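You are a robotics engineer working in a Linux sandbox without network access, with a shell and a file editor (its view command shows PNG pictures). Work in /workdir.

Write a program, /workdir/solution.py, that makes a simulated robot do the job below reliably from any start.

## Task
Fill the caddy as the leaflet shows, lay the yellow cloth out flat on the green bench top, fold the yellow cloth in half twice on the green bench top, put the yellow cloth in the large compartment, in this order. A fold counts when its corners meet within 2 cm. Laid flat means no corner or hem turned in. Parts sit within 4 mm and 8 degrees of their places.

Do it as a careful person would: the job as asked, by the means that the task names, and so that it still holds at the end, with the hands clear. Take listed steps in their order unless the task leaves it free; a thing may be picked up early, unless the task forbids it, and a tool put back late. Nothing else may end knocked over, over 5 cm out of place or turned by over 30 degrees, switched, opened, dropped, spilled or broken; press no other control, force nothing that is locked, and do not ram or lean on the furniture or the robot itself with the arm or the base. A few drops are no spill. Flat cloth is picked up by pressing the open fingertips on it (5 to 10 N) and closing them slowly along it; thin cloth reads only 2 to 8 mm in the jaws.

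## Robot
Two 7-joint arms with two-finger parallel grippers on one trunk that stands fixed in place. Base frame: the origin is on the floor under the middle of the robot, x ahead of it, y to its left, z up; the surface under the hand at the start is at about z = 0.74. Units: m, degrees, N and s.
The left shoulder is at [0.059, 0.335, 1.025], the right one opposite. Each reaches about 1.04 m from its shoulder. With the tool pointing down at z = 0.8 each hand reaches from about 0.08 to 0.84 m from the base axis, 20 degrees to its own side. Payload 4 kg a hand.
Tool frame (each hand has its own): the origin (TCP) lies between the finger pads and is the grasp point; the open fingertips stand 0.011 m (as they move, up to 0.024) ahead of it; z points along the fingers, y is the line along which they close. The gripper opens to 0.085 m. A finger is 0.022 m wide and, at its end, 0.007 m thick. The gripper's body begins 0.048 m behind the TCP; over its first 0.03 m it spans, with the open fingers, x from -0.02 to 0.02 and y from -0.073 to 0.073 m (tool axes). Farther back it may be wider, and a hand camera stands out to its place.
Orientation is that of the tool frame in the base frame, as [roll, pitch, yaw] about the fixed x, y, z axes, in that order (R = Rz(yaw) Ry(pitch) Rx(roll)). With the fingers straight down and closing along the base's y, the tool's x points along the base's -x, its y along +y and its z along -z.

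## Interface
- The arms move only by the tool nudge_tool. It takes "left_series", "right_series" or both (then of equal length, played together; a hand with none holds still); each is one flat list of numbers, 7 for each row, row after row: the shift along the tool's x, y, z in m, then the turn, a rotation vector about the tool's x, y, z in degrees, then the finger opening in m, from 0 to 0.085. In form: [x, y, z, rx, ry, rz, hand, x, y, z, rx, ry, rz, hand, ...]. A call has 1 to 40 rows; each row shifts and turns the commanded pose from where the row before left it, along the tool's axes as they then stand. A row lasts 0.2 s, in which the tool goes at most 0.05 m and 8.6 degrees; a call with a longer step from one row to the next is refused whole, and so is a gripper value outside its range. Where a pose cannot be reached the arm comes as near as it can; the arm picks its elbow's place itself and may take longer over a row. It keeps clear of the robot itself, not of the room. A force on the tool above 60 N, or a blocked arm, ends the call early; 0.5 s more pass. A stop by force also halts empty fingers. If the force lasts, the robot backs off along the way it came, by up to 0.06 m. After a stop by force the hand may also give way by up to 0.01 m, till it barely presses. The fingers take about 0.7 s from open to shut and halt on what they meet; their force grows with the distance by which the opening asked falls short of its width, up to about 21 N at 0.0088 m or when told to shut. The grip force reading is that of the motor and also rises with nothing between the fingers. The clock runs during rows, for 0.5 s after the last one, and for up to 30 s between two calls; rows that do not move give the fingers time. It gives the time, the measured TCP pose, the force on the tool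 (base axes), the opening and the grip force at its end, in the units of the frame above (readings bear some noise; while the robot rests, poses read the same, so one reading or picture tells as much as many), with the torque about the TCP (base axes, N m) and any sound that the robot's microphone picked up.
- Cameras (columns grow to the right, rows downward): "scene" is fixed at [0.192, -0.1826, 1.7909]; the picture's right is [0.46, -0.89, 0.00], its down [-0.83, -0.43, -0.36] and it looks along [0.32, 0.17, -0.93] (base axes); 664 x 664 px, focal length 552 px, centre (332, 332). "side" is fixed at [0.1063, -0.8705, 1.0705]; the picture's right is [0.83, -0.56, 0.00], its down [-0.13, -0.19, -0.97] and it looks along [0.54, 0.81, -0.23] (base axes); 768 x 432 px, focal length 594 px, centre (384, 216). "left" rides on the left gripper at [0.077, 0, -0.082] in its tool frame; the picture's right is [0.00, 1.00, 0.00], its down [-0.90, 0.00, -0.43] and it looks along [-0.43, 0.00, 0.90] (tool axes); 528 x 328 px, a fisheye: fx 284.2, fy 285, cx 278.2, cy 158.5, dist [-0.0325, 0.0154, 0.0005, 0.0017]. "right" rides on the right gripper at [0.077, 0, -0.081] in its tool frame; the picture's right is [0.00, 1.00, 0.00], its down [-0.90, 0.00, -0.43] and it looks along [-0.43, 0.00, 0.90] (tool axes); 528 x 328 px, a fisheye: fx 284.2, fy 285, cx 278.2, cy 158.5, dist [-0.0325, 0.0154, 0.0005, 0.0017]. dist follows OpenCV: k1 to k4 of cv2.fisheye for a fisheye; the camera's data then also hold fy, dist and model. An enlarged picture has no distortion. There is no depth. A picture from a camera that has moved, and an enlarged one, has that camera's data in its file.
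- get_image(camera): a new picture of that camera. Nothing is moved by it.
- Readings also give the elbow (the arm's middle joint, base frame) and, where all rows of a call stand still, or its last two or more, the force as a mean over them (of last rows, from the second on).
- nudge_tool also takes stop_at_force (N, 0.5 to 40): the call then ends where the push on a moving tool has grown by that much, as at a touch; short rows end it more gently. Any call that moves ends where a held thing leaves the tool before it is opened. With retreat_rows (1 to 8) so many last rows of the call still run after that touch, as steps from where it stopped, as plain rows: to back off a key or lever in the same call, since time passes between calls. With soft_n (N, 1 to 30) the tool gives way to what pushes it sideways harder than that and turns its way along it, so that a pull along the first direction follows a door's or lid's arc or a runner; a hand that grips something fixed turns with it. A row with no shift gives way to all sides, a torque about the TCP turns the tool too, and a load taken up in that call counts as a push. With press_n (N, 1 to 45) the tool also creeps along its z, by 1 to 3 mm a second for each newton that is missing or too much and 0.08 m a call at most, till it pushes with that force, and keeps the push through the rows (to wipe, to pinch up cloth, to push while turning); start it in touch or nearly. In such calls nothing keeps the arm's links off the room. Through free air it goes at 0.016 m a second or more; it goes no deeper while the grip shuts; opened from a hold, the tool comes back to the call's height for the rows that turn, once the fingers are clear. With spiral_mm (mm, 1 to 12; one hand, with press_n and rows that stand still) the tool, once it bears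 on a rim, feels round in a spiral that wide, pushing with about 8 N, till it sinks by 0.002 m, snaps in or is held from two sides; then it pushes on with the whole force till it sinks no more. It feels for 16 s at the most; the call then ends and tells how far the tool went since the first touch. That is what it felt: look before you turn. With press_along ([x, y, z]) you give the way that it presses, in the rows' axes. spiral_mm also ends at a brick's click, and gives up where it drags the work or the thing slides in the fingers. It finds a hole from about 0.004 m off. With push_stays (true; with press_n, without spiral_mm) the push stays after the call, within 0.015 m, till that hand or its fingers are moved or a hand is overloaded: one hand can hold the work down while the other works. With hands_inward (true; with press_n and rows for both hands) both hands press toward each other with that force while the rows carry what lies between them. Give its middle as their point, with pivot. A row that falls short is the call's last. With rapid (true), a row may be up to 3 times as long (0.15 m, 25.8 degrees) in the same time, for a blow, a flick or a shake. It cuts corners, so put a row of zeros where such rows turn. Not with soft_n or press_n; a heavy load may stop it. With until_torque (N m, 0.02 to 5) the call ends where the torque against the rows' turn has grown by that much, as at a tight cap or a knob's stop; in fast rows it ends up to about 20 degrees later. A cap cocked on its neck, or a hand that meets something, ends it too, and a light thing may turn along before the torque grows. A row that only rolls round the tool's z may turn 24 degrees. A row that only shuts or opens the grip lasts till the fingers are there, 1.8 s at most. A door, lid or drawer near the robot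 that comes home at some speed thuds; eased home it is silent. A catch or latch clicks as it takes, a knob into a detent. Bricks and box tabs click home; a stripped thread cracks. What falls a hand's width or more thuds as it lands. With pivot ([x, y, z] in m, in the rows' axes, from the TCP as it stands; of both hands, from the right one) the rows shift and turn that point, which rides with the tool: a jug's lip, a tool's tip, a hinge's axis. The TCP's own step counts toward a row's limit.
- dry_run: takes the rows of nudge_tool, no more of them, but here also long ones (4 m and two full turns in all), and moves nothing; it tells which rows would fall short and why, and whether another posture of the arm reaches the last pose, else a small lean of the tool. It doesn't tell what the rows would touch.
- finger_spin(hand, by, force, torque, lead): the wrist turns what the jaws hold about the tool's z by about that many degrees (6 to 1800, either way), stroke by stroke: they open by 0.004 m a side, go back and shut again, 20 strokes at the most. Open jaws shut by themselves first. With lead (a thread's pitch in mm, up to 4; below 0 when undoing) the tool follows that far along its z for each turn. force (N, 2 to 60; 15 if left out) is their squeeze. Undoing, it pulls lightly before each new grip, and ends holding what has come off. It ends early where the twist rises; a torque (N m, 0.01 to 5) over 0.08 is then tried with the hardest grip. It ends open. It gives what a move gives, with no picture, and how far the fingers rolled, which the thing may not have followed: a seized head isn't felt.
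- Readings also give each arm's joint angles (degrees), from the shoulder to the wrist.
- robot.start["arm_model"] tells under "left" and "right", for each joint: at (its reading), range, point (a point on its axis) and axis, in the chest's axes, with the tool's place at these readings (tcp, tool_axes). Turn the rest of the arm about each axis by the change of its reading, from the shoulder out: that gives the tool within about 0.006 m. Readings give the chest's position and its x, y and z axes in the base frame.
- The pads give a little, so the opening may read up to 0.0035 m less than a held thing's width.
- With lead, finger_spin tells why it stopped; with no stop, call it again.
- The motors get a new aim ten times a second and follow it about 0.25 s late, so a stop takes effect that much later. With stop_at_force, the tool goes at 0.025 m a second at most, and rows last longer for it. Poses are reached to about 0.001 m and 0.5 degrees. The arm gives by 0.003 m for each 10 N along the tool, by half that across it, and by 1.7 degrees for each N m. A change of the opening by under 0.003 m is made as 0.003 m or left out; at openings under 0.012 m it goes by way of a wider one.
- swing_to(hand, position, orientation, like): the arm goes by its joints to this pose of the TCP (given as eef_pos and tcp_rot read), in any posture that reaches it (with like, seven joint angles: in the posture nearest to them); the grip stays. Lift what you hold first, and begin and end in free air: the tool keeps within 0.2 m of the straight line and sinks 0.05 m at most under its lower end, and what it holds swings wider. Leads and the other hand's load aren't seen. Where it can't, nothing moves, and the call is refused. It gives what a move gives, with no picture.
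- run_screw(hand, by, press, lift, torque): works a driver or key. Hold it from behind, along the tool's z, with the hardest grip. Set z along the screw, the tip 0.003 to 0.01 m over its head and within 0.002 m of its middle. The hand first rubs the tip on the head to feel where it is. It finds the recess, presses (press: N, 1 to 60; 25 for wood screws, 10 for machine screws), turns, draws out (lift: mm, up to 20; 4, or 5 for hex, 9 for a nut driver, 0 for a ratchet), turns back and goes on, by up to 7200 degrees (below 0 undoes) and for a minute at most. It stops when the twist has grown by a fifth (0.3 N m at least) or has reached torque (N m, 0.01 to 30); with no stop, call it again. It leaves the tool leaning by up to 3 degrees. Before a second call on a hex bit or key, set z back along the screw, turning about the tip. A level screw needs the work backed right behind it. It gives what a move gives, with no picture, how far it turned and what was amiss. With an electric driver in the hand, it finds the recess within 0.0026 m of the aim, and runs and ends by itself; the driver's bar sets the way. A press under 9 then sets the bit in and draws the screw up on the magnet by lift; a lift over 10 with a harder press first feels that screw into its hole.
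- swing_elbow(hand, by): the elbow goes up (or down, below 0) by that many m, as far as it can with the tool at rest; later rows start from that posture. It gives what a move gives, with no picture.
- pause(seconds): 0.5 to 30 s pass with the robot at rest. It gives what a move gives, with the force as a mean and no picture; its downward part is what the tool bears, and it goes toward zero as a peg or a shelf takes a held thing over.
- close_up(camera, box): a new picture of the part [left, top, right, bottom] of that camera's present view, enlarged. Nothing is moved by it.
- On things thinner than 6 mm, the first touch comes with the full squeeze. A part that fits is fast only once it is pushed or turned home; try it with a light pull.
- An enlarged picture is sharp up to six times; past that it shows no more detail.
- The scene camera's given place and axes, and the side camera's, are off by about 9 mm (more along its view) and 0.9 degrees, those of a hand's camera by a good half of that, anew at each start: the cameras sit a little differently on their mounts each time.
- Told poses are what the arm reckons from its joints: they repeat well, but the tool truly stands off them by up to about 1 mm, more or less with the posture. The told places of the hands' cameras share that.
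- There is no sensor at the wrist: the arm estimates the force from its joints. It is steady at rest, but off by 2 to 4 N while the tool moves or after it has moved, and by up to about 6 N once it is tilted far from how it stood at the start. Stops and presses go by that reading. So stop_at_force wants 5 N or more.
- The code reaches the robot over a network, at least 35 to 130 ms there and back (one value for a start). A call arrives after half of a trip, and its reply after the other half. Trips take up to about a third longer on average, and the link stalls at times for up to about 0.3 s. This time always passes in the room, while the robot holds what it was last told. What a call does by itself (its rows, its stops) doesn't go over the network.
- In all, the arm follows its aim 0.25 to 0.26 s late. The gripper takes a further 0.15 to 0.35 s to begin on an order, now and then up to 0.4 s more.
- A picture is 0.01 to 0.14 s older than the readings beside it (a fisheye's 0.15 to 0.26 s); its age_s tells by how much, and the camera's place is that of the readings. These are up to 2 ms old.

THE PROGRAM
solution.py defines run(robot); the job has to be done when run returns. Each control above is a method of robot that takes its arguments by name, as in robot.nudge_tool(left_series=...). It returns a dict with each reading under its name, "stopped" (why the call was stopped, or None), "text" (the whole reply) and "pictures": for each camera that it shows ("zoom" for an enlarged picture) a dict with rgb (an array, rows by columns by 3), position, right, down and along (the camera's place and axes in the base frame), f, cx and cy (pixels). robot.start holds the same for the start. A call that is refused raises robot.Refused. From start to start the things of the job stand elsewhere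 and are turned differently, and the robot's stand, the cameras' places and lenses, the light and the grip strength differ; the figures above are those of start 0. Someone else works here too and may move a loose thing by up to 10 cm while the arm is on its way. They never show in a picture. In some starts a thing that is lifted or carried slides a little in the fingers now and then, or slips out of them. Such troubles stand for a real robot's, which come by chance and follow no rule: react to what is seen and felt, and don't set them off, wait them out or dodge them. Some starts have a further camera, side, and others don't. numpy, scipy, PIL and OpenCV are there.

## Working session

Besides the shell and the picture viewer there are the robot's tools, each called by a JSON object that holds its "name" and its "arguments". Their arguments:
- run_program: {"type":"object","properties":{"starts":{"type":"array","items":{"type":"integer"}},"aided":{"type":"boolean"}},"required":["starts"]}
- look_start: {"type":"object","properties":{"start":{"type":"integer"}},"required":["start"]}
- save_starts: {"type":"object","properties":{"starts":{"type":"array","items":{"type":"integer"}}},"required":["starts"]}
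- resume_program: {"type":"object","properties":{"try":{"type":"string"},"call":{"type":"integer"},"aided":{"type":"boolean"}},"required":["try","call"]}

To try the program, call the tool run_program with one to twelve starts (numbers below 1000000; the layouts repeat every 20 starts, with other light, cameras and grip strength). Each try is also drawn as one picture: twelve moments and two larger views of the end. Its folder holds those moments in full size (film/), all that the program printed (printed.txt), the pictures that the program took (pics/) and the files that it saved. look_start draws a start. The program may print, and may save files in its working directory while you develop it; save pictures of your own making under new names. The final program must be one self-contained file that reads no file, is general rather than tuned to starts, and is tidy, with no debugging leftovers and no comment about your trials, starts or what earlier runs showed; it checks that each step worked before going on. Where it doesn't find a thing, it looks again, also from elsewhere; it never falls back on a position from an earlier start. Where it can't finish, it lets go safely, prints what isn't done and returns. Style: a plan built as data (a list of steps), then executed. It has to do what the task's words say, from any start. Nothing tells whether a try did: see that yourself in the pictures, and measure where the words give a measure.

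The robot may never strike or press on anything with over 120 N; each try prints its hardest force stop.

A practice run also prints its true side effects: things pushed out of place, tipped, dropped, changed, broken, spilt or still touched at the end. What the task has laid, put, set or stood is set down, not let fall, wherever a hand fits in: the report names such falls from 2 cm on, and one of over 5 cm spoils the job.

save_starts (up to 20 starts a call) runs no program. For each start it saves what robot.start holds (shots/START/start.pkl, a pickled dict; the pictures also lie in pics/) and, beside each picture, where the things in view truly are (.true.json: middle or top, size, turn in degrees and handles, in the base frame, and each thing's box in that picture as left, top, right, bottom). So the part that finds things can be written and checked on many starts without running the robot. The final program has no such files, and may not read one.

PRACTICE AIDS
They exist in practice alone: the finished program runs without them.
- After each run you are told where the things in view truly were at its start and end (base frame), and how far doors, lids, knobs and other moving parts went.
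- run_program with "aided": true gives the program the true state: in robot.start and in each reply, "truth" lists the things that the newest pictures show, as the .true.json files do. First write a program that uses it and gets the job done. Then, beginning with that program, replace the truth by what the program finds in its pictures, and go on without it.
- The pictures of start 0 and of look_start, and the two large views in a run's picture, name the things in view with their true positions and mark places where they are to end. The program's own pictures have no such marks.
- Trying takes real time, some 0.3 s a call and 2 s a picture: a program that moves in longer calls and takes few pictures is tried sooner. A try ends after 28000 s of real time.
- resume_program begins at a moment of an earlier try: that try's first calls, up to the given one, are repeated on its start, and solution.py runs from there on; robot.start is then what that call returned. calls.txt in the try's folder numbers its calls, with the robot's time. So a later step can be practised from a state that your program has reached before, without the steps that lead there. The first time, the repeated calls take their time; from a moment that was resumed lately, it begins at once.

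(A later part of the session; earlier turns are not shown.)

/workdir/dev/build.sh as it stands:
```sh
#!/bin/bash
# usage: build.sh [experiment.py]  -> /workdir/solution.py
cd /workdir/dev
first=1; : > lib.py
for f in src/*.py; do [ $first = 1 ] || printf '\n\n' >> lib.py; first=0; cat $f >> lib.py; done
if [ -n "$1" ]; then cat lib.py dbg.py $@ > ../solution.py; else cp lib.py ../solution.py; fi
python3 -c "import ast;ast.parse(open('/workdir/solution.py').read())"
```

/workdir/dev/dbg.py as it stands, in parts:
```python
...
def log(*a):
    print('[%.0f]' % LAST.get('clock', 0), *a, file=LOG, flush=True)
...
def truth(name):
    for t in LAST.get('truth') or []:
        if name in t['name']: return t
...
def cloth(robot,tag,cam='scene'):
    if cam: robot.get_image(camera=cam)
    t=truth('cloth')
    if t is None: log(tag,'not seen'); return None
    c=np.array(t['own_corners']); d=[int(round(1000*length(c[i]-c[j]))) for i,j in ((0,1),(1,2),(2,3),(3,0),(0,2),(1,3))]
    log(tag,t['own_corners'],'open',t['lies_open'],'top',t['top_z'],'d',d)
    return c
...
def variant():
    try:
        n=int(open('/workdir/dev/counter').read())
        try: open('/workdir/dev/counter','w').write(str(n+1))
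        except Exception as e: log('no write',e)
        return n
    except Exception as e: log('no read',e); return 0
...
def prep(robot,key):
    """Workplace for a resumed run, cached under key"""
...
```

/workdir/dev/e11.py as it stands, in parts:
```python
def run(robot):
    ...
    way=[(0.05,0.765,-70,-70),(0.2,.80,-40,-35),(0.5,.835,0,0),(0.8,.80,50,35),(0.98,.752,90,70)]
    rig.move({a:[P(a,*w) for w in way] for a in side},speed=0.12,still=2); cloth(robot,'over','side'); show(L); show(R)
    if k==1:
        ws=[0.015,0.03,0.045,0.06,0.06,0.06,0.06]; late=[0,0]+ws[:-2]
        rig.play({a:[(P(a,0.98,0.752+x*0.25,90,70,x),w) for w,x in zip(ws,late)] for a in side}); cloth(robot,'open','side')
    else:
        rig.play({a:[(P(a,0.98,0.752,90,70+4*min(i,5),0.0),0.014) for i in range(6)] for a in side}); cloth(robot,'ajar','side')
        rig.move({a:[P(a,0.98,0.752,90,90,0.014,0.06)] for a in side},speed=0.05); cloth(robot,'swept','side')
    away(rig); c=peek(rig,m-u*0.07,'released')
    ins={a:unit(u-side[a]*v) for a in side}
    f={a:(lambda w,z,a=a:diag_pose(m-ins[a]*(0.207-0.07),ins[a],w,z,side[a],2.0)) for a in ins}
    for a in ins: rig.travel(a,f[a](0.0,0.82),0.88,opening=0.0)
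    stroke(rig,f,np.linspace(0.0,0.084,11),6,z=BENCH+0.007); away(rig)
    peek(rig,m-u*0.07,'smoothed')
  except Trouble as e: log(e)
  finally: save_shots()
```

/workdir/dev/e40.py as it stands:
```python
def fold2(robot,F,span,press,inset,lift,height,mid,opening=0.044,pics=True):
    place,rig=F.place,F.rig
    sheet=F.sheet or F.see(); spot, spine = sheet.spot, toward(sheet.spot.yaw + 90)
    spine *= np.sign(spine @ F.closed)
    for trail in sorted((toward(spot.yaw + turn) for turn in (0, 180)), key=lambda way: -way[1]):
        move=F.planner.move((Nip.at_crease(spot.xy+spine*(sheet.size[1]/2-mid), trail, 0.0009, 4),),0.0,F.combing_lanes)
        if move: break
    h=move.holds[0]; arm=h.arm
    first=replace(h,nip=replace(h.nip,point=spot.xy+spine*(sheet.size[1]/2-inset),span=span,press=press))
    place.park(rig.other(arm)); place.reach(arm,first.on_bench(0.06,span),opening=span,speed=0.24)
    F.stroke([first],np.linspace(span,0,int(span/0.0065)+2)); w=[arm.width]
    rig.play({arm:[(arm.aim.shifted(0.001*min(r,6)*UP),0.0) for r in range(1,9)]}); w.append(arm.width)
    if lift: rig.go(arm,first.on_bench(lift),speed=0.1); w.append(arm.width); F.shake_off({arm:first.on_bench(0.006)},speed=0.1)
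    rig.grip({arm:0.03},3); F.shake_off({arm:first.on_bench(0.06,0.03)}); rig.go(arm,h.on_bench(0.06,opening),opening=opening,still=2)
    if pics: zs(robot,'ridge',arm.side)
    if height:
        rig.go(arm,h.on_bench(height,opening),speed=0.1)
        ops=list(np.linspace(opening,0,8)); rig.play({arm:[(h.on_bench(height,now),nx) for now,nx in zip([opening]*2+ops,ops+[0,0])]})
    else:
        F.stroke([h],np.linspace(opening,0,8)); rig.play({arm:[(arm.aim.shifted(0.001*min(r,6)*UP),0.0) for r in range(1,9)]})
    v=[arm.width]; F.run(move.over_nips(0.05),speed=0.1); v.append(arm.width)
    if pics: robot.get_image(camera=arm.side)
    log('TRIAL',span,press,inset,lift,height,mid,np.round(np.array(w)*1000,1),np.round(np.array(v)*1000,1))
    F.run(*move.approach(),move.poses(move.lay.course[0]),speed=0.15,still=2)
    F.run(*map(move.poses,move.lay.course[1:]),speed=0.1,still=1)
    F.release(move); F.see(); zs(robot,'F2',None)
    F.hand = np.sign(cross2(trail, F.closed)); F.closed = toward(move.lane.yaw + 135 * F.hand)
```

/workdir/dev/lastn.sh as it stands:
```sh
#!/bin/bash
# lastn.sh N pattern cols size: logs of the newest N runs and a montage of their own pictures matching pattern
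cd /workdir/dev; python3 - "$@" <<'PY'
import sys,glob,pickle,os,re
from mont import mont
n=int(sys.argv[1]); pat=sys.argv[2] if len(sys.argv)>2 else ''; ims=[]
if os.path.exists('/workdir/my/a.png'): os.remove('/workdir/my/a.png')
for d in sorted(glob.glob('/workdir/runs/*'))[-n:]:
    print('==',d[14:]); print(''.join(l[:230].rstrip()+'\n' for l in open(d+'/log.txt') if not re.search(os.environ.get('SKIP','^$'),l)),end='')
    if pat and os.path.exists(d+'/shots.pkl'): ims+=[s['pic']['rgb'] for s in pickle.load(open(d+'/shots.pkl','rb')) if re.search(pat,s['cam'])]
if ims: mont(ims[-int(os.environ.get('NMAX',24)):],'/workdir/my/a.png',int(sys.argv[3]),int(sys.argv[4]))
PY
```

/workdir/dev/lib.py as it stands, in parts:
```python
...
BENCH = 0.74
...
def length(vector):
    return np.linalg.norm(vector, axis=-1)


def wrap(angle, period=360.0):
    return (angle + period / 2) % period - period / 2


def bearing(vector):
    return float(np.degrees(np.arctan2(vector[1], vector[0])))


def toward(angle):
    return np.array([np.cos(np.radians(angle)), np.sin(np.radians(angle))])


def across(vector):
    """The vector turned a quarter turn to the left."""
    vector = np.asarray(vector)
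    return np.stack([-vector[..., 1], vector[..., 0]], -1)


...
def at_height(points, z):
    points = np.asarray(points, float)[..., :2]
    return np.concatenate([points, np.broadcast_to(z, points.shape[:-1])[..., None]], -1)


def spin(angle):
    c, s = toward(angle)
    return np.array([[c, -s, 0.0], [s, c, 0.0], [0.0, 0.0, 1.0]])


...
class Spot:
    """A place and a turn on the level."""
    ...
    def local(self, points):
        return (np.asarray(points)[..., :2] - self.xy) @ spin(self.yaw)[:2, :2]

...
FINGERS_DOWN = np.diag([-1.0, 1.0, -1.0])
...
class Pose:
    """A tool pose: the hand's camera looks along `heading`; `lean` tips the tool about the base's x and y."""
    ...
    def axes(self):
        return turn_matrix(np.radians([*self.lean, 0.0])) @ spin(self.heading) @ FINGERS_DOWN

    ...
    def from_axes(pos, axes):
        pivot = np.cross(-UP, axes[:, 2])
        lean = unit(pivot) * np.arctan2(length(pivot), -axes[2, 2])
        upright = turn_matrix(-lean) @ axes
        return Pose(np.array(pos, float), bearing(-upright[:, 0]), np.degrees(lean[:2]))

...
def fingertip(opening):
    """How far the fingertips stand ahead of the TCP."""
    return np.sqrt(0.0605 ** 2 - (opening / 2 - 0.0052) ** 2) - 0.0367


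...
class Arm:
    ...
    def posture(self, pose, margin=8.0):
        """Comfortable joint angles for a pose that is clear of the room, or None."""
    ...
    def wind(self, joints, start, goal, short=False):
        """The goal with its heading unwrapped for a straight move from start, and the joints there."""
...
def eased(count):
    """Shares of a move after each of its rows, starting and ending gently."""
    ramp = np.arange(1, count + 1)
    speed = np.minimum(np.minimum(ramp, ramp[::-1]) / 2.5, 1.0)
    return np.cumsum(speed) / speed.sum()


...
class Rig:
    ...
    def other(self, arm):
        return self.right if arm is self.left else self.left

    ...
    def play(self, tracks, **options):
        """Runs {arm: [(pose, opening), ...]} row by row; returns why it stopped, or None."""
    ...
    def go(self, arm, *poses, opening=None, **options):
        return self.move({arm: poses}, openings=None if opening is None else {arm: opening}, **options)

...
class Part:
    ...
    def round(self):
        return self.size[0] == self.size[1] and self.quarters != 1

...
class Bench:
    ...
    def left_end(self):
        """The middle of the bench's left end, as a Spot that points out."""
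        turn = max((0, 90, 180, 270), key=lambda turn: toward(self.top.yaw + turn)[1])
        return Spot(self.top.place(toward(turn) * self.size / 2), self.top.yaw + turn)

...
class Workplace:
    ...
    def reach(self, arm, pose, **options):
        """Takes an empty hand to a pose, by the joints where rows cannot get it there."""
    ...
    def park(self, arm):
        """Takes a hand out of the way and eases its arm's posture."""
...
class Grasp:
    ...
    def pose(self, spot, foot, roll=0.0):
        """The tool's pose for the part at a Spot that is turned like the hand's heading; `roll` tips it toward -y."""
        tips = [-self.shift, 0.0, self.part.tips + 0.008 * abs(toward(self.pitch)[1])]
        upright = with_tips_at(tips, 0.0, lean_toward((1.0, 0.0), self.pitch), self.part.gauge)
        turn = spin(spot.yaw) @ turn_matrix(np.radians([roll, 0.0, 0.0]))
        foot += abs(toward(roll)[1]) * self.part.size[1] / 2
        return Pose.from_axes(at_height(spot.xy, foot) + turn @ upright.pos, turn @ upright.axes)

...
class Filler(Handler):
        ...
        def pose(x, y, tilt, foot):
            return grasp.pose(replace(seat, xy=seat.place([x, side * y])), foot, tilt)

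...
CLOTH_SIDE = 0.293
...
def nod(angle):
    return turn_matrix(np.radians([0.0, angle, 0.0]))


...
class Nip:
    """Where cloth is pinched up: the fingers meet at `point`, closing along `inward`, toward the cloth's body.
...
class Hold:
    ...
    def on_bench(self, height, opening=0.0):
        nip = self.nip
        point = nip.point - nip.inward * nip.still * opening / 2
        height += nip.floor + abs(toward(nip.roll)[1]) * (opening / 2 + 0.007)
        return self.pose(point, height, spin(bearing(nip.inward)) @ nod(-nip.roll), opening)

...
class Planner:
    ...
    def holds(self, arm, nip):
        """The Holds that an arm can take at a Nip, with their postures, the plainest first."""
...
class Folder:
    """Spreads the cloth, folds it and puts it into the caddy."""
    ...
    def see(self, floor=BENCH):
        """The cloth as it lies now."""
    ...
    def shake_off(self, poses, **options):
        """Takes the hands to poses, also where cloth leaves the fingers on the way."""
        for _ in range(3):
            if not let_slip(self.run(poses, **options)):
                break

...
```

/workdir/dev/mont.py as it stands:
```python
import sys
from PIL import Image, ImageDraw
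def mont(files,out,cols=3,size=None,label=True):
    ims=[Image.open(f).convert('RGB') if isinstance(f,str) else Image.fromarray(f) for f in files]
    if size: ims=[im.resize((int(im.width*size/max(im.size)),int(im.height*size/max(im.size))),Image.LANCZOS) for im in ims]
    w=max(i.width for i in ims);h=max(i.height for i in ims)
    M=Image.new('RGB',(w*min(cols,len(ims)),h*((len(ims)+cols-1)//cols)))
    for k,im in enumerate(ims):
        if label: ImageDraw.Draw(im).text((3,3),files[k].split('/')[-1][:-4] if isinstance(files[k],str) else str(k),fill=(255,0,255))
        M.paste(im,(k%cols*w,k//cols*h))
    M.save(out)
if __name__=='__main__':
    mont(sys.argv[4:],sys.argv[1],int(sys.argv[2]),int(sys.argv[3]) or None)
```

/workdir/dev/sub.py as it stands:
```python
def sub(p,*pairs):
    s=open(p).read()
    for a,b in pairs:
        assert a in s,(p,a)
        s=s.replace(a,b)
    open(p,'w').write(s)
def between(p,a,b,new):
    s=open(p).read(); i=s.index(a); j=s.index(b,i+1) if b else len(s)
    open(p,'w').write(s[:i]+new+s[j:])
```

```bash
cd /workdir/dev
cat > e42.py <<'EOF'
def corners(robot,tag,before=None,frame=None):
    robot.get_image(camera='scene'); c=np.array(truth('cloth')['own_corners'])
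    d=[int(round(1000*length(c[i]-c[j]))) for i,j in ((0,1),(1,2),(2,3),(3,0),(0,2),(1,3))]
    log(tag,'z',np.int32(np.round((c[:,2]-BENCH)*1000)),'d',d,'' if before is None else 'moved %s'%np.int32(np.round(1000*((c-before)[:,:2]@np.array([frame,across(frame)]).T))).tolist())
    return c
def drag(F,arm,point,along,shift,turn,press,height,opening=0.084):
    place,rig=F.place,F.rig
    nip=Nip(point,along,span=opening,still=0.0,press=press)
    h=F.planner.holds(arm,nip)[0][0]
    place.reach(arm,h.on_bench(0.06,opening),opening=opening,speed=0.24)
    rig.go(arm,h.on_bench(0.008 if press else height,opening),speed=0.1,still=1)
    z=0.008 if press else height
    n=int(max(length(shift)/0.008,abs(turn)/2))+2
    hs=[replace(h,nip=replace(nip,point=point+s*shift,inward=toward(bearing(along)+s*turn))) for s in [0]*(6 if press else 1)+list(eased(n))+[1,1]]
    rig.play({arm:[(k.on_bench(z,opening),opening) for k in hs]},**(dict(press_n=press) if press else {}))
    log('   tip z',round(1000*(arm.pose.pos[2]-fingertip(opening)-BENCH),1),arm.force)
    F.shake_off({arm:hs[-1].on_bench(0.06,opening)})
@exp
def run(robot):
    place=prep(robot,'46'); F=Folder(place); arm=place.rig.left
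    F.where=Spot(np.array([0.44,0.017]),90.0); F.layers=2; F.closed=np.array([1.0,0])
    log('left end',place.bench.left_end(),np.degrees(arm.limits).round(),arm.links)
    s=F.see(); c=corners(robot,'start')
    along=toward(s.spot.yaw); along*=np.sign(along[1]); sp=across(along); sp*=np.sign(sp@F.closed)
    mid=s.spot.xy
    for height,inset in ((0.004,0.014),(0.002,0.03)):
        drag(F,arm,mid+sp*(s.size[1]/2-inset),along,0.05*along,0,0,height); c2=corners(robot,'light %s %s'%(height,inset),c,along); mid=mid+(c2-c).mean(0)[:2]; c=c2
    F.sheet=None
    fold2(robot,F,0.084,7,0.025,0,0.012,0.073,pics=False)
    s=F.sheet; c=corners(robot,'folded'); out=toward(F.last.lane.yaw); side=across(out)*np.sign(across(out)@F.closed); mid=s.spot.xy
    for tag,point,shift,turn,press,height in (('centre pull',mid,0.015*out,0,5,0),('spine push',mid+0.045*side,-0.015*out,0,5,0),('spine pull',mid+0.045*side,0.015*out,0,3,0),
                                              ('turn',mid,0*out,8,5,0),('light push',mid,-0.015*out,0,0,0.007),('turn back',mid,0*out,-8,0,0.006)):
        drag(F,arm,point,out,shift,turn,press,height,0.06); c=corners(robot,tag,c,out)
    F.see()
EOF
sed -i 's/Nip.at_crease(spot.xy+spine\*(sheet.size\[1\]\/2-mid), trail, 0.0009, 4)/Nip.at_crease(spot.xy+spine*(sheet.size[1]\/2-mid), trail, 0.042, 0.0009, 4)/' e40.py && ./build.sh e40.py e42.py
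```

```text
(no output)
```

{"name": "resume_program", "arguments": {"try": "117_start46", "call": 231, "aided": true}}

```text
start 46: the program ran to its end; ended at 636 s after 70 calls; force stops 0; side effects: none; picture: runs/136_start46/film.png
truly, at the start (base frame, m): wooden caddy middle [0.641, -0.393, 0.755], turned -4.0 degrees; divider middle [0.452, 0.17, 0.758], turned -109.0 degrees; cream shoe brush middle [0.583, 0.347, 0.759], turned -99.0 degrees; black shoe brush middle [0.701, -0.064, 0.759], turned -90.0 degrees; round dauber middle [0.623, 0.014, 0.758], turned 81.0 degrees; red wax tin middle [0.419, 0.379, 0.752], turned 139.0 degrees; yellow cloth middle [0.674, 0.166, 0.763], its own corners [[0.662, 0.178, 0.741], [0.679, 0.072, 0.742], [0.612, 0.201, 0.741], [0.651, 0.269, 0.742]], 19% lying open; green bench top top [0.68, -0.1, 0.74], turned -90.0 degrees; large compartment top [0.646, -0.334, 0.746], turned -4.0 degrees
truly, at the end (base frame, m): wooden caddy middle [0.642, -0.396, 0.755], turned -4.0 degrees; divider middle [0.639, -0.448, 0.764], turned 176.0 degrees; cream shoe brush middle [0.607, -0.482, 0.765], turned 176.0 degrees; black shoe brush middle [0.603, -0.535, 0.765], turned 176.0 degrees; round dauber middle [0.703, -0.489, 0.764], turned 50.0 degrees; red wax tin middle [0.7, -0.542, 0.758], turned 33.0 degrees; yellow cloth middle [0.484, 0.182, 0.744], its own corners [[0.425, 0.258, 0.748], [0.429, 0.26, 0.748], [0.419, 0.257, 0.744], [0.418, 0.254, 0.741]], 26% lying open; green bench top top [0.68, -0.1, 0.74], turned -90.0 degrees; large compartment top [0.646, -0.337, 0.746], turned -4.0 degrees
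```

```bash
cd /workdir/dev && ./lastn.sh 1
```

```text
== 136_start46
[491] left end Spot(xy=array([0.6775, 0.549 ]), yaw=90.0) [[-175.  175.]
 [-126.  126.]
 [-175.  175.]
 [   2.  145.]
 [-175.  175.]
 [-117.  117.]
 [-175.  175.]] [0.4208 0.3143 0.3095]
[496] SEE 0 cover 0.52 size [300. 150.] lacks [144, 144, 144, 42]  | open 0.5 top 0.751 d 3 292 10 295 294 293
[496] start z [ 7  5  1 11] d [3, 292, 10, 295, 294, 293]
[505]    tip z 3.5 [-0.36 -1.77 -0.45]
[506] light 0.004 0.014 z [ 6  5  1 11] d [2, 291, 11, 294, 293, 292] moved [[2, 2], [2, 2], [3, -4], [3, -5]]
[512]    tip z 2.1 [-1.95 -2.84  2.37]
[513] light 0.002 0.03 z [ 6  5  1 10] d [2, 291, 10, 294, 293, 292] moved [[46, 2], [46, 2], [46, -3], [46, -2]]
[516] SEE 1 cover 0.51 size [300. 151.] lacks [146, 143, 144, 43]  | open 0.51 top 0.75 d 2 291 10 294 293 292
[558] TRIAL 0.084 7 0.025 0 0.012 0.073 [4.3 4.3] [4.3 4.3]
[587] SEE 2 cover 0.26 size [156. 155.] lacks [209, 156, 153, 147]  | open 0.26 top 0.77 d 4 10 5 11 7 14
[587] F2 z [8, 8, 4, 1] d 4 10 5 11 7 14 open 0.26 top 0.77 call 36
[587] folded z [8 8 4 1] d [4, 10, 5, 11, 7, 14]
[597]    tip z 3.7 [-1.55 -3.37  4.03]
[598] centre pull z [8 8 4 1] d [4, 11, 4, 11, 7, 14] moved [[14, 0], [14, -1], [14, 0], [15, 0]]
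[604]    tip z 4.2 [-0.91  0.44  4.64]
[604] spine push z [8 8 4 1] d [4, 10, 5, 11, 7, 14] moved [[-11, -3], [-11, -2], [-11, -3], [-12, -3]]
[610]    tip z 3.8 [-1.8  -2.05  3.6 ]
[612] spine pull z [8 8 4 1] d [5, 11, 4, 11, 7, 15] moved [[13, 1], [14, 0], [13, 1], [14, 1]]
[618]    tip z 4.1 [-0.75 -0.88  4.75]
[619] turn z [9 8 4 1] d [4, 11, 4, 11, 8, 14] moved [[-9, 12], [-9, 13], [-10, 12], [-10, 11]]
[624]    tip z 5.0 [-0.76  1.65  0.24]
[625] light push z [9 8 4 1] d [4, 11, 5, 12, 8, 15] moved [[-14, 0], [-14, 0], [-13, 0], [-14, 1]]
[630]    tip z 4.0 [-1.62 -0.82  2.59]
[631] turn back z [8 8 4 1] d [4, 11, 4, 11, 7, 14] moved [[10, -10], [9, -11], [10, -10], [11, -10]]
[636] SEE 3 cover 0.26 size [156. 153.] lacks [209, 156, 153, 152]  | open 0.26 top 0.762 d 4 11 4 11 7 14
```

```bash
cd /workdir/dev
sed -n '/^def corners/,/^def drag/p' e42.py | head -n -1 > c43.py
cat >> c43.py <<'EOF'
def slide(F,arm,start,goal,opening=0.084,press=6):
    place,rig=F.place,F.rig
    nip=Nip(start.xy,toward(start.yaw),span=opening,still=0.0,press=press)
    turn=wrap(goal.yaw-start.yaw); shift=goal.xy-start.xy
    at=lambda h,s: replace(h,nip=replace(nip,point=start.xy+s*shift,inward=toward(start.yaw+s*turn)))
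    h=next(h for h,j in F.planner.holds(arm,nip) if arm.wind(j,h.on_bench(0.006,opening),at(h,1).on_bench(0.006,opening),True)[0] is not None)
    place.park(rig.other(arm)); place.reach(arm,h.on_bench(0.06,opening),opening=opening,speed=0.24)
    rig.go(arm,h.on_bench(0.008,opening),speed=0.1,still=1)
    n=int(max(length(shift)/0.022,abs(turn)/5))+3
    hs=[at(h,s) for s in [0]*6+list(eased(n))+[1,1]]
    st=rig.play({arm:[(k.on_bench(0.008,opening),opening) for k in hs]},press_n=press)
    log('   slid; tip z',round(1000*(arm.pose.pos[2]-fingertip(opening)-BENCH),1),arm.force,st,'err',(arm.pose.pos[:2]-goal.xy).round(4))
    F.shake_off({arm:hs[-1].on_bench(0.06,opening)})
    F.where=goal
def flat_pose(lane,facing,s,z,lean,opening=0.0,jaw=0):
    """fingertip midpoint (jaw=0) or the outer(+1)/inner(-1) fingertip at s along the lane, z up"""
    turn=spin(lane.yaw)@nod(-lean); axes=turn@spin(90*facing)@FINGERS_DOWN
    p=at_height(lane.place([s,0.0]),BENCH+z)+jaw*opening/2*turn[:,0]
    return Pose.from_axes(p-fingertip(opening)*axes[:,2],axes)
def edge_fold(robot,F,over=0.03,out=0.008,lean=55,end=(0.239,0.016,-48),radius=0.122,pics=True):
    place,rig=F.place,F.rig; arm=rig.left
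    s=F.sheet or F.see(); c=corners(robot,'start')
    e=place.bench.left_end(); yaw=s.spot.yaw+180*(toward(s.spot.yaw)[1]>0)
    lane=Spot(e.place([0.0,e.local([0.45,0.0])[1]]),e.yaw+180)
    slide(F,arm,Spot(s.spot.xy,yaw),Spot(lane.place([CLOTH_SIDE/2-over,0]),lane.yaw))
    c=corners(robot,'slid',c,toward(lane.yaw)); log('  local',(lane.local(c)*1000).round().tolist())
    P=lambda *a,**k: flat_pose(lane,facing,*a,**k)
    for facing in (1,-1):
        j=arm.posture(P(-out,-0.025,lean,0.06,1)); 
        ok=j is not None and arm.wind(j,P(-out,0.003,lean),P(*end),True)[0] is not None
        log('facing',facing,j is not None and np.degrees(j).round(),ok)
        if ok: break
    place.reach(arm,P(-out-0.045,0.04,lean,0.06,1),opening=0.06,speed=0.24)
    rig.go(arm,P(-out-0.045,-0.025,lean,0.06,1),P(-out,-0.025,lean,0.06,1),speed=0.1,still=2)
    if pics: robot.get_image(camera='left')
    rig.go(arm,P(-out,0.002,lean,0.06,1),speed=0.06)
    ops=list(np.linspace(0.06,0,9)); rig.play({arm:[(P(-out,0.002,lean,now,1),nx) for now,nx in zip([0.06]*2+ops+[0,0],ops+[0]*4)]})
    log('grip',arm.width,arm.force); c=corners(robot,'gripped',c,toward(lane.yaw))
    if pics: robot.get_image(camera='left')
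    hinge=CLOTH_SIDE/2-over
    def arc(a): return P(hinge-radius*toward(a)[0],0.004+radius*toward(a)[1],np.clip(90-a,end[2],lean))
    last=0
    for a in (45,90,135,160):
        rig.play({arm:[(arc(b),0.0) for b in list(np.linspace(last,a,8)[1:])+[a]]}); last=a
        c=corners(robot,'arc %d w %.1f'%(a,arm.width*1000),c,toward(lane.yaw))
    if pics: robot.get_image(camera='left')
    rig.go(arm,P(*end),speed=0.06,still=2); c=corners(robot,'down',c,toward(lane.yaw)); log('  local',(lane.local(c)*1000).round().tolist(),arm.force)
    rig.play({arm:[(P(*end,now,-1),nx) for now,nx in zip((0,0,0.008,0.016,0.024),(0.008,0.016,0.024,0.024,0.024))]})
    F.shake_off({arm:P(end[0]+0.03,end[1]+0.012,end[2],0.024,-1)},speed=0.08)
    F.shake_off({arm:P(end[0]+0.04,0.1,end[2]/2,0.024,-1)})
    c=corners(robot,'released',c,toward(lane.yaw)); log('  local',(lane.local(c)*1000).round().tolist())
    F.where=Spot(lane.place([hinge+0.073,0]),lane.yaw); F.see()
EOF
cat > e43.py <<'EOF'
@exp
def run(robot):
    place=prep(robot,'46'); F=Folder(place)
    F.where=Spot(np.array([0.44,0.017]),90.0); F.layers=2; F.closed=np.array([1.0,0])
    edge_fold(robot,F)
EOF
grep -n "def hand_room" -A22 src/40_things.py; grep -n "def left_end" -A8 src/40_things.py; ./build.sh c43.py e43.py
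```

```text
275:    def hand_room(self, pose):
276-        """How far a hand in this pose keeps from the leaflet, which leans back."""
277-        centres, radii = pose.pos + HAND_BALLS[:, :3] @ pose.axes.T, HAND_BALLS[:, 3]
278-        gaps = self.leaflet.gap(centres - np.outer(centres[:, 2] - BENCH, [0.35, 0.0, 0.0]))
279-        return float(np.min(np.maximum(gaps, centres[:, 2] - LEAFLET_TOP) - radii))
280-
281-    def search(self, views, part, centre, reach, cell):
282-        """The Spot on the open bench top that looks most like a part, or None."""
283-        chart = Chart(views, BENCH + part.size[2] - 0.004, centre, reach, cell)
284-        like = likeness(chart, part.colour, 0.0025 if part.bristles else 0.001)
285-        like *= (self.inset(chart.points) > -0.02) & (self.leaflet.gap(chart.points) > 0) & ~is_yellow(chart)
286-        like *= self.caddy.gap(chart.points, CADDY_SIZE) > 0.002
287-        foreign = np.float32(~is_green(chart) & ~is_yellow(chart) & (self.inset(chart.points) > 0))
288-        core = np.maximum(np.subtract(part.size[:2], 0.01), 0.006)
289-        step = 180 if part.round else 3 if part is DIVIDER else 10
290-        score, spot = chart.best_fit(like, -0.6 * np.maximum(like, 0.7 * foreign), core, (0.014, 0.026), step)
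291-        return spot if score > 0.3 else None
292-
293-    def strays(self, views, centre, reach, cell):
294-        """Outlines of what lies on the bench and is none of the known things, the largest first."""
295-        caddy = block(*(np.linspace(-0.5, 0.5, 5) * (side + 0.006) for side in CADDY_SIZE), (BENCH, CADDY_TOP + 0.002))
296-        lumps = [self.caddy.place(caddy)]
297-        lumps += [part.seat_in(self.caddy).place(1.1 * part.shape[0]) + CADDY_FLOOR * UP for part in self.seated]
249:    def left_end(self):
250-        """The middle of the bench's left end, as a Spot that points out."""
251-        turn = max((0, 90, 180, 270), key=lambda turn: toward(self.top.yaw + turn)[1])
252-        return Spot(self.top.place(toward(turn) * self.size / 2), self.top.yaw + turn)
253-
254-    def room(self, points, but=None):
255-        """The distance from points to the nearest thing, leaving out one part or the cloth."""
256-        gaps = [self.leaflet.gap(points), self.caddy.gap(points, CADDY_SIZE)]
257-        gaps += [spot.gap(points, part.size) for part, spot in self.spots.items() if part is not but]
```

{"name": "resume_program", "arguments": {"try": "117_start46", "call": 231, "aided": true}}

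```text
start 46: the program ran to its end; ended at 552 s after 35 calls; force stops 0; side effects: none; picture: runs/137_start46/film.png
truly, at the start (base frame, m): wooden caddy middle [0.641, -0.393, 0.755], turned -4.0 degrees; divider middle [0.452, 0.17, 0.758], turned -109.0 degrees; cream shoe brush middle [0.583, 0.347, 0.759], turned -99.0 degrees; black shoe brush middle [0.701, -0.064, 0.759], turned -90.0 degrees; round dauber middle [0.623, 0.014, 0.758], turned 81.0 degrees; red wax tin middle [0.419, 0.379, 0.752], turned 139.0 degrees; yellow cloth middle [0.674, 0.166, 0.763], its own corners [[0.662, 0.178, 0.741], [0.679, 0.072, 0.742], [0.612, 0.201, 0.741], [0.651, 0.269, 0.742]], 19% lying open; green bench top top [0.68, -0.1, 0.74], turned -90.0 degrees; large compartment top [0.646, -0.334, 0.746], turned -4.0 degrees
truly, at the end (base frame, m): wooden caddy middle [0.642, -0.396, 0.755], turned -4.0 degrees; divider middle [0.639, -0.448, 0.764], turned 176.0 degrees; cream shoe brush middle [0.607, -0.482, 0.765], turned 176.0 degrees; black shoe brush middle [0.603, -0.535, 0.765], turned 176.0 degrees; round dauber middle [0.703, -0.489, 0.764], turned 50.0 degrees; red wax tin middle [0.7, -0.542, 0.758], turned 33.0 degrees; yellow cloth middle [0.449, 0.355, 0.744], its own corners [[0.383, 0.281, 0.753], [0.389, 0.289, 0.755], [0.38, 0.288, 0.741], [0.381, 0.287, 0.746]], 27% lying open; green bench top top [0.68, -0.1, 0.74], turned -90.0 degrees; large compartment top [0.646, -0.337, 0.746], turned -4.0 degrees
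```

```bash
cd /workdir/dev && ./lastn.sh 1 . 4 440
```

```text
== 137_start46
[496] SEE 0 cover 0.52 size [301. 150.] lacks [144, 144, 144, 42]  | open 0.5 top 0.751 d 3 292 10 295 294 293
[496] start z [ 7  5  1 11] d [3, 292, 10, 295, 294, 293]
[511]    slid; tip z 1.9 [-1.59 -3.2   6.24] None err [ 0.0002 -0.0015]
[512] slid z [-18 -19   1  10] d [3, 282, 10, 284, 283, 283] moved [[-402, 13], [-403, 16], [-414, 12], [-414, 12]]
[512]   local [[-17.0, -71.0], [-16.0, -68.0], [265.0, -70.0], [266.0, -67.0]]
[512] facing 1 [ -64.   76.  -30.   64.   -7.   85. -132.] False
[512] facing -1 [-64.  76. -30.  64.  -7.  86.  48.] True
[527] grip 0.0031 [-2.38 -3.19 11.84]
[527] gripped z [-4 -9  1 10] d [13, 289, 9, 293, 293, 289] moved [[-14, 10], [-10, 18], [-3, 0], [-4, 0]]
[530] arc 45 w 3.1 z [75 62  1 10] d [27, 273, 10, 282, 283, 272] moved [[19, 17], [24, 27], [-2, 0], [-1, 0]]
[532] arc 90 w 3.1 z [143 123   1  11] d [43, 225, 10, 216, 222, 219] moved [[102, -13], [80, 2], [0, 0], [0, 0]]
[534] arc 135 w 3.1 z [80 88  1 11] d [17, 96, 10, 74, 83, 86] moved [[145, -7], [146, -33], [0, 0], [0, 0]]
[536] arc 160 w 3.1 z [40 57  1 11] d [29, 62, 10, 29, 39, 53] moved [[23, -3], [14, -1], [0, 0], [0, 0]]
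[538] down z [15 38  1  6] d [33, 43, 5, 10, 16, 38] moved [[8, 1], [8, 1], [0, 0], [0, -1]]
[538]   local [[266.0, -66.0], [246.0, -54.0], [260.0, -70.0], [261.0, -68.0]] [-1.42  0.78  1.92]
[543] released z [13 15  1  6] d [10, 17, 5, 9, 14, 12] moved [[2, -1], [14, -7], [1, 0], [1, -1]]
[543]   local [[268.0, -67.0], [260.0, -61.0], [261.0, -70.0], [262.0, -69.0]]
[552] SEE 1 cover 0.26 size [153. 152.] lacks [203, 149, 148, 145]  | open 0.27 top 0.758 d 10 17 5 9 14 12
```

View /workdir/my/a.png

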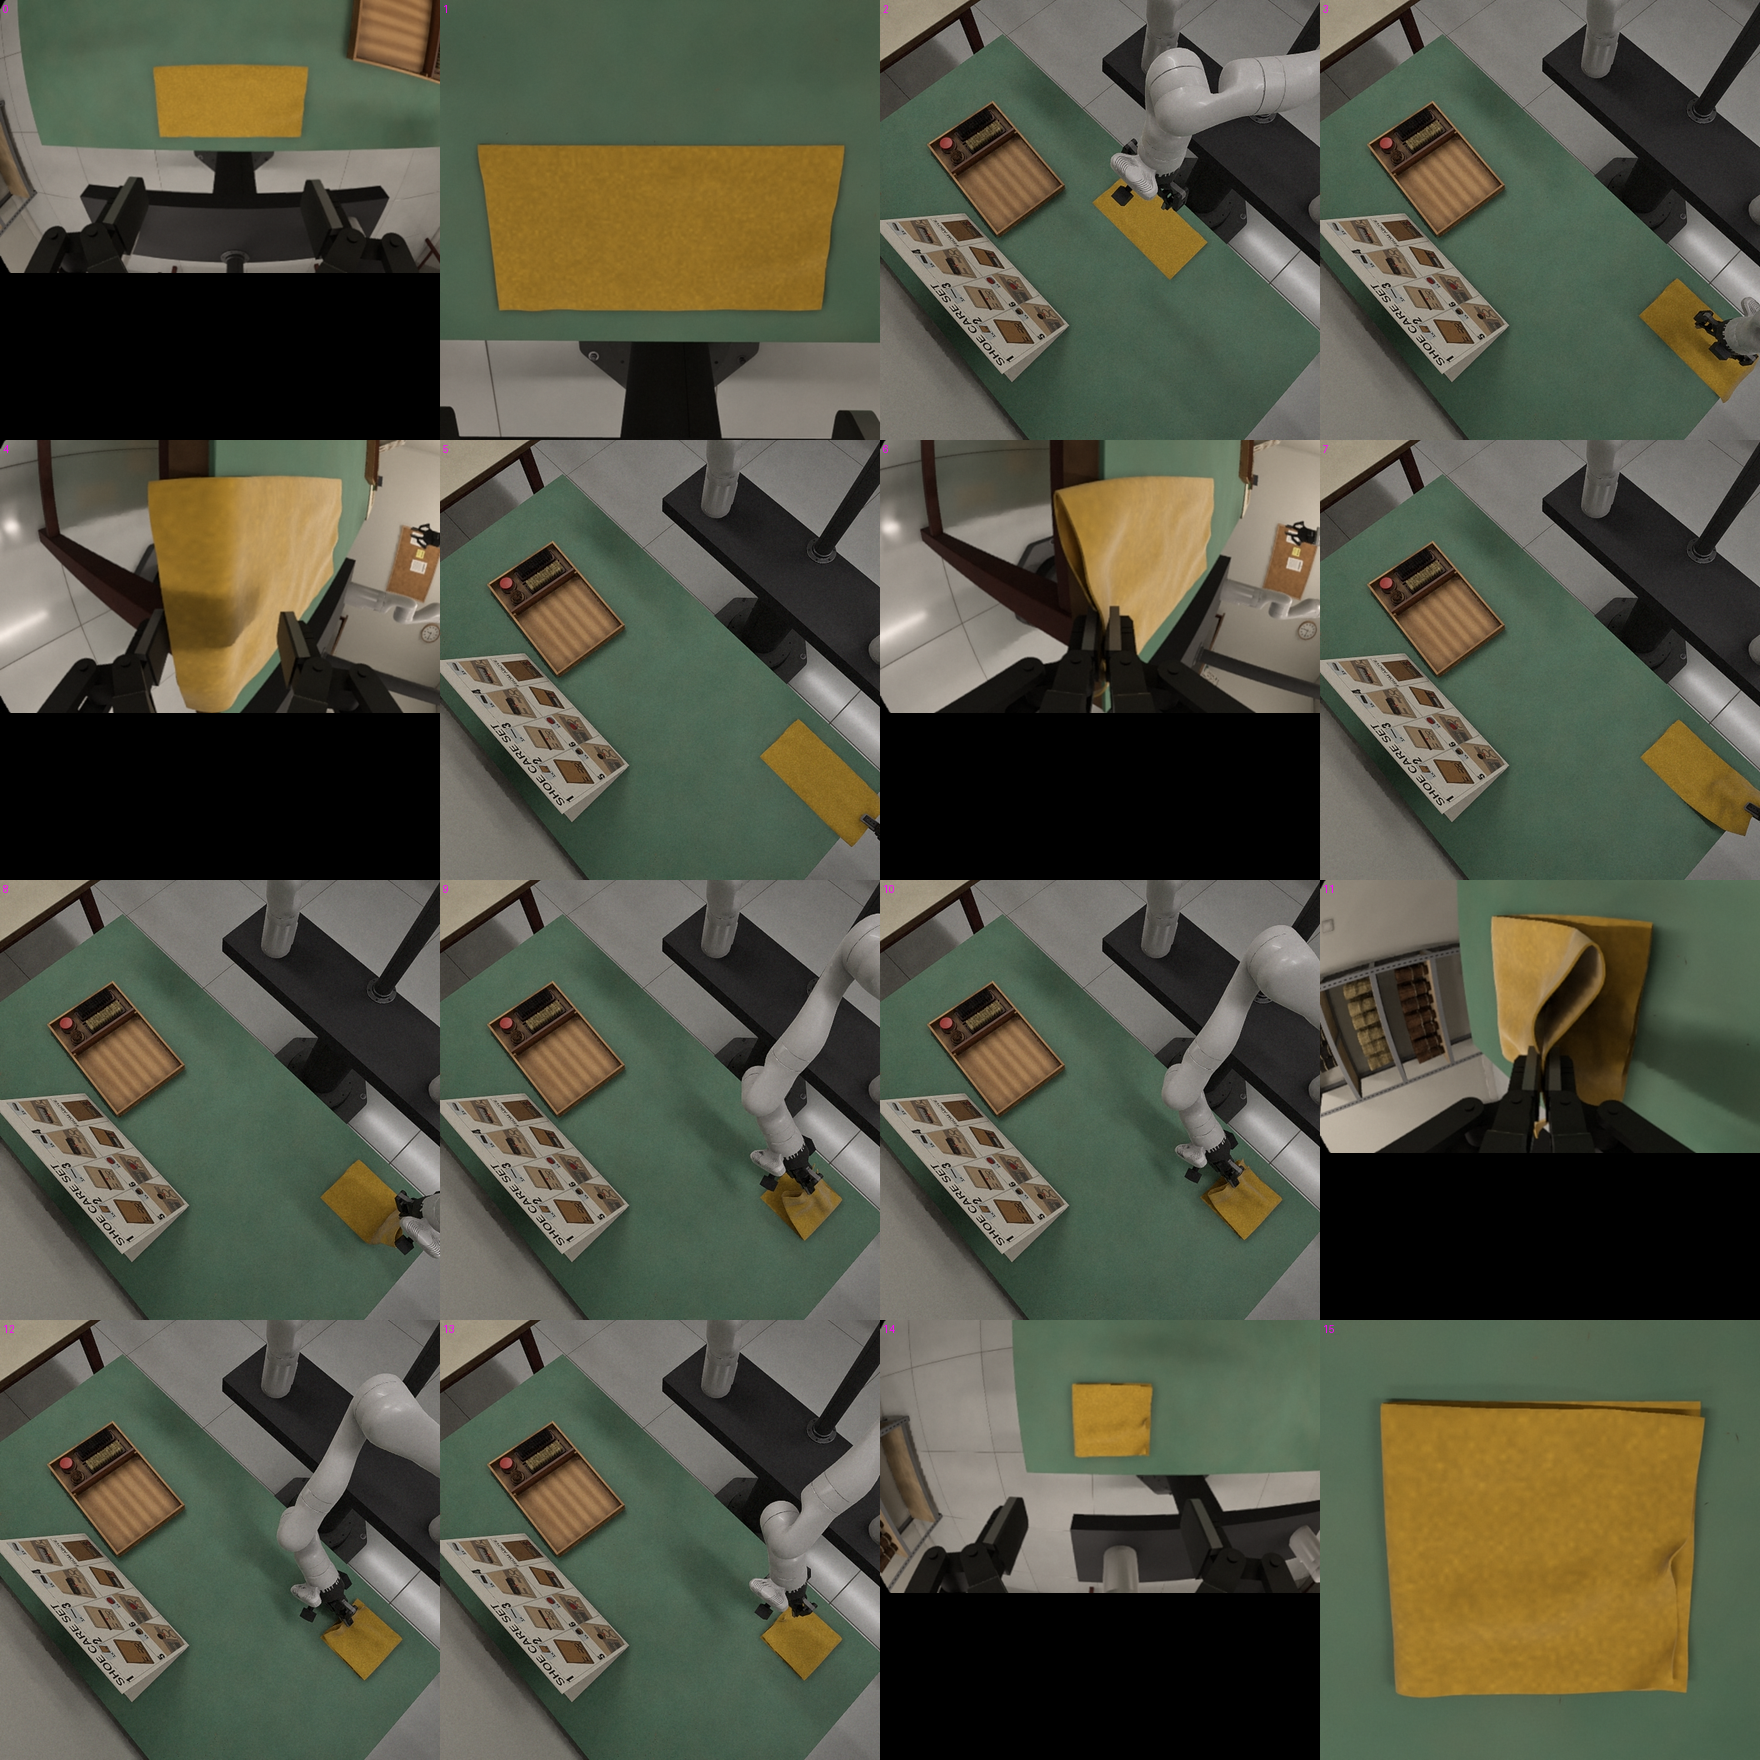

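```bash
cd /workdir/dev
python3 - <<'EOF'
from sub import *
between('c43.py',"def edge_fold",None,'''def edge_fold(robot,F,over=0.021,out=0.006,depth=0.021,z=0.01,lean=55,end=(0.016,-48),aside=0.0,pics=True):
    place,rig=F.place,F.rig; arm=rig.left
    s=F.sheet or F.see(); c=corners(robot,'start')
    e=place.bench.left_end(); yaw=s.spot.yaw+180*(toward(s.spot.yaw)[1]>0)
    lane=Spot(e.place([0.0,e.local([0.45,0.0])[1]]),e.yaw+180)
    slide(F,arm,Spot(s.spot.xy,yaw),Spot(lane.place([CLOTH_SIDE/2-over-0.002,0]),lane.yaw))
    c=corners(robot,'slid',c,toward(lane.yaw)); log('  local',(lane.local(c)*1000).round().tolist())
    end=(CLOTH_SIDE-over-depth-0.003,*end)
    P=lambda *a,**k: flat_pose(replace(lane,xy=lane.place([0,aside])),facing,*a,**k)
    for facing in (1,-1):
        j=arm.posture(P(-out,-0.03,lean,0.06,1)); 
        ok=j is not None and arm.wind(j,P(-out,0.003,lean),P(*end),True)[0] is not None
        if ok: break
    o=0.06; g=depth-over
    place.reach(arm,P(-out-0.04,0.04,lean,o,1),opening=o,speed=0.24)
    rig.go(arm,P(-out-0.04,-0.03,lean,o,1),P(-out,-0.03,lean,o,1),speed=0.1,still=2); log('under',arm.force)
    if pics: robot.get_image(camera='left')
    rig.go(arm,P(-out,z,lean,o,1),P(g,z,lean,o,1),speed=0.06,still=2); log('up',arm.force); c=corners(robot,'scooped',c,toward(lane.yaw))
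    if pics: robot.get_image(camera='left')
    ops=list(np.linspace(o,0,9)); rig.play({arm:[(P(g,z,lean,now,1),nx) for now,nx in zip([o]*2+ops+[0,0],ops+[0]*4)]})
    log('grip',arm.width,arm.force); c=corners(robot,'gripped',c,toward(lane.yaw))
    if pics: robot.get_image(camera='left')
    hinge=CLOTH_SIDE/2-over; radius=CLOTH_SIDE/2-depth
    def arc(a): return P(hinge-radius*toward(a)[0],0.004+radius*toward(a)[1],np.clip(90-a,end[2],lean))
    last=5
    for a in (90,160):
        rig.play({arm:[(arc(b),0.0) for b in list(np.linspace(last,a,14)[1:])+[a]]}); last=a
        c=corners(robot,'arc %d w %.1f'%(a,arm.width*1000),c,toward(lane.yaw))
        if pics: robot.get_image(camera='left')
    rig.go(arm,P(*end),speed=0.06,still=2); c=corners(robot,'down',c,toward(lane.yaw))
    if pics: robot.get_image(camera='left')
    rig.play({arm:[(P(*end,now,-1),nx) for now,nx in zip((0,0,0.008,0.016,0.024),(0.008,0.016,0.024,0.024,0.024))]})
    F.shake_off({arm:P(end[0]+0.03,end[1]+0.012,end[2],0.024,-1)},speed=0.08)
    F.shake_off({arm:P(end[0]+0.04,0.1,end[2]/2,0.024,-1)})
    c=corners(robot,'released',c,toward(lane.yaw)); log('  local',(lane.local(c)*1000).round().tolist())
    F.where=Spot(lane.place([hinge+0.073,0]),lane.yaw); F.see()
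''')
EOF
cat > e43.py <<'EOF'
@exp
def run(robot):
    place=prep(robot,'46'); F=Folder(place); k=variant()
    F.where=Spot(np.array([0.44,0.017]),90.0); F.layers=2; F.closed=np.array([1.0,0])
    log(PLANS[k]); edge_fold(robot,F,**PLANS[k])
PLANS=[dict(),dict(lean=45,over=0.024,depth=0.02,z=0.012),dict(lean=70,over=0.03,depth=0.03,z=0.012,end=(0.024,-55))]
EOF
echo 0 > counter; ./build.sh c43.py e43.py
```

```text
(no output)
```

{"name": "resume_program", "arguments": {"try": "117_start46", "call": 231, "aided": true}}

```text
start 46: the program ran to its end; ended at 551 s after 35 calls; force stops 0; side effects: none; picture: runs/138_start46/film.png
truly, at the start (base frame, m): wooden caddy middle [0.641, -0.393, 0.755], turned -4.0 degrees; divider middle [0.452, 0.17, 0.758], turned -109.0 degrees; cream shoe brush middle [0.583, 0.347, 0.759], turned -99.0 degrees; black shoe brush middle [0.701, -0.064, 0.759], turned -90.0 degrees; round dauber middle [0.623, 0.014, 0.758], turned 81.0 degrees; red wax tin middle [0.419, 0.379, 0.752], turned 139.0 degrees; yellow cloth middle [0.674, 0.166, 0.763], its own corners [[0.662, 0.178, 0.741], [0.679, 0.072, 0.742], [0.612, 0.201, 0.741], [0.651, 0.269, 0.742]], 19% lying open; green bench top top [0.68, -0.1, 0.74], turned -90.0 degrees; large compartment top [0.646, -0.334, 0.746], turned -4.0 degrees
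truly, at the end (base frame, m): wooden caddy middle [0.642, -0.396, 0.755], turned -4.0 degrees; divider middle [0.639, -0.448, 0.764], turned 176.0 degrees; cream shoe brush middle [0.607, -0.482, 0.765], turned 176.0 degrees; black shoe brush middle [0.603, -0.535, 0.765], turned 176.0 degrees; round dauber middle [0.703, -0.489, 0.764], turned 50.0 degrees; red wax tin middle [0.7, -0.542, 0.758], turned 33.0 degrees; yellow cloth middle [0.449, 0.346, 0.744], its own corners [[0.387, 0.269, 0.752], [0.381, 0.282, 0.756], [0.38, 0.278, 0.741], [0.381, 0.278, 0.746]], 27% lying open; green bench top top [0.68, -0.1, 0.74], turned -90.0 degrees; large compartment top [0.646, -0.337, 0.746], turned -4.0 degrees
```

{"name": "resume_program", "arguments": {"try": "117_start46", "call": 231, "aided": true}}

```text
start 46: the program ran to its end; ended at 551 s after 35 calls; force stops 0; side effects: none; picture: runs/139_start46/film.png
truly, at the start (base frame, m): wooden caddy middle [0.641, -0.393, 0.755], turned -4.0 degrees; divider middle [0.452, 0.17, 0.758], turned -109.0 degrees; cream shoe brush middle [0.583, 0.347, 0.759], turned -99.0 degrees; black shoe brush middle [0.701, -0.064, 0.759], turned -90.0 degrees; round dauber middle [0.623, 0.014, 0.758], turned 81.0 degrees; red wax tin middle [0.419, 0.379, 0.752], turned 139.0 degrees; yellow cloth middle [0.674, 0.166, 0.763], its own corners [[0.662, 0.178, 0.741], [0.679, 0.072, 0.742], [0.612, 0.201, 0.741], [0.651, 0.269, 0.742]], 19% lying open; green bench top top [0.68, -0.1, 0.74], turned -90.0 degrees; large compartment top [0.646, -0.334, 0.746], turned -4.0 degrees
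truly, at the end (base frame, m): wooden caddy middle [0.642, -0.396, 0.755], turned -4.0 degrees; divider middle [0.639, -0.448, 0.764], turned 176.0 degrees; cream shoe brush middle [0.607, -0.482, 0.765], turned 176.0 degrees; black shoe brush middle [0.603, -0.535, 0.765], turned 176.0 degrees; round dauber middle [0.703, -0.489, 0.764], turned 50.0 degrees; red wax tin middle [0.7, -0.542, 0.758], turned 33.0 degrees; yellow cloth middle [0.448, 0.351, 0.744], its own corners [[0.383, 0.276, 0.751], [0.383, 0.287, 0.757], [0.379, 0.282, 0.741], [0.381, 0.282, 0.745]], 27% lying open; green bench top top [0.68, -0.1, 0.74], turned -90.0 degrees; large compartment top [0.646, -0.337, 0.746], turned -4.0 degrees
```

{"name": "resume_program", "arguments": {"try": "117_start46", "call": 231, "aided": true}}

```text
start 46: the program ran to its end; ended at 547 s after 35 calls; force stops 0; side effects: none; picture: runs/140_start46/film.png
truly, at the start (base frame, m): wooden caddy middle [0.641, -0.393, 0.755], turned -4.0 degrees; divider middle [0.452, 0.17, 0.758], turned -109.0 degrees; cream shoe brush middle [0.583, 0.347, 0.759], turned -99.0 degrees; black shoe brush middle [0.701, -0.064, 0.759], turned -90.0 degrees; round dauber middle [0.623, 0.014, 0.758], turned 81.0 degrees; red wax tin middle [0.419, 0.379, 0.752], turned 139.0 degrees; yellow cloth middle [0.674, 0.166, 0.763], its own corners [[0.662, 0.178, 0.741], [0.679, 0.072, 0.742], [0.612, 0.201, 0.741], [0.651, 0.269, 0.742]], 19% lying open; green bench top top [0.68, -0.1, 0.74], turned -90.0 degrees; large compartment top [0.646, -0.334, 0.746], turned -4.0 degrees
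truly, at the end (base frame, m): wooden caddy middle [0.642, -0.396, 0.755], turned -4.0 degrees; divider middle [0.639, -0.448, 0.764], turned 176.0 degrees; cream shoe brush middle [0.607, -0.482, 0.765], turned 176.0 degrees; black shoe brush middle [0.603, -0.535, 0.765], turned 176.0 degrees; round dauber middle [0.703, -0.489, 0.764], turned 50.0 degrees; red wax tin middle [0.7, -0.542, 0.758], turned 33.0 degrees; yellow cloth middle [0.449, 0.357, 0.745], its own corners [[0.392, 0.284, 0.75], [0.386, 0.296, 0.755], [0.38, 0.286, 0.741], [0.382, 0.285, 0.748]], 27% lying open; green bench top top [0.68, -0.1, 0.74], turned -90.0 degrees; large compartment top [0.646, -0.337, 0.746], turned -4.0 degrees
```

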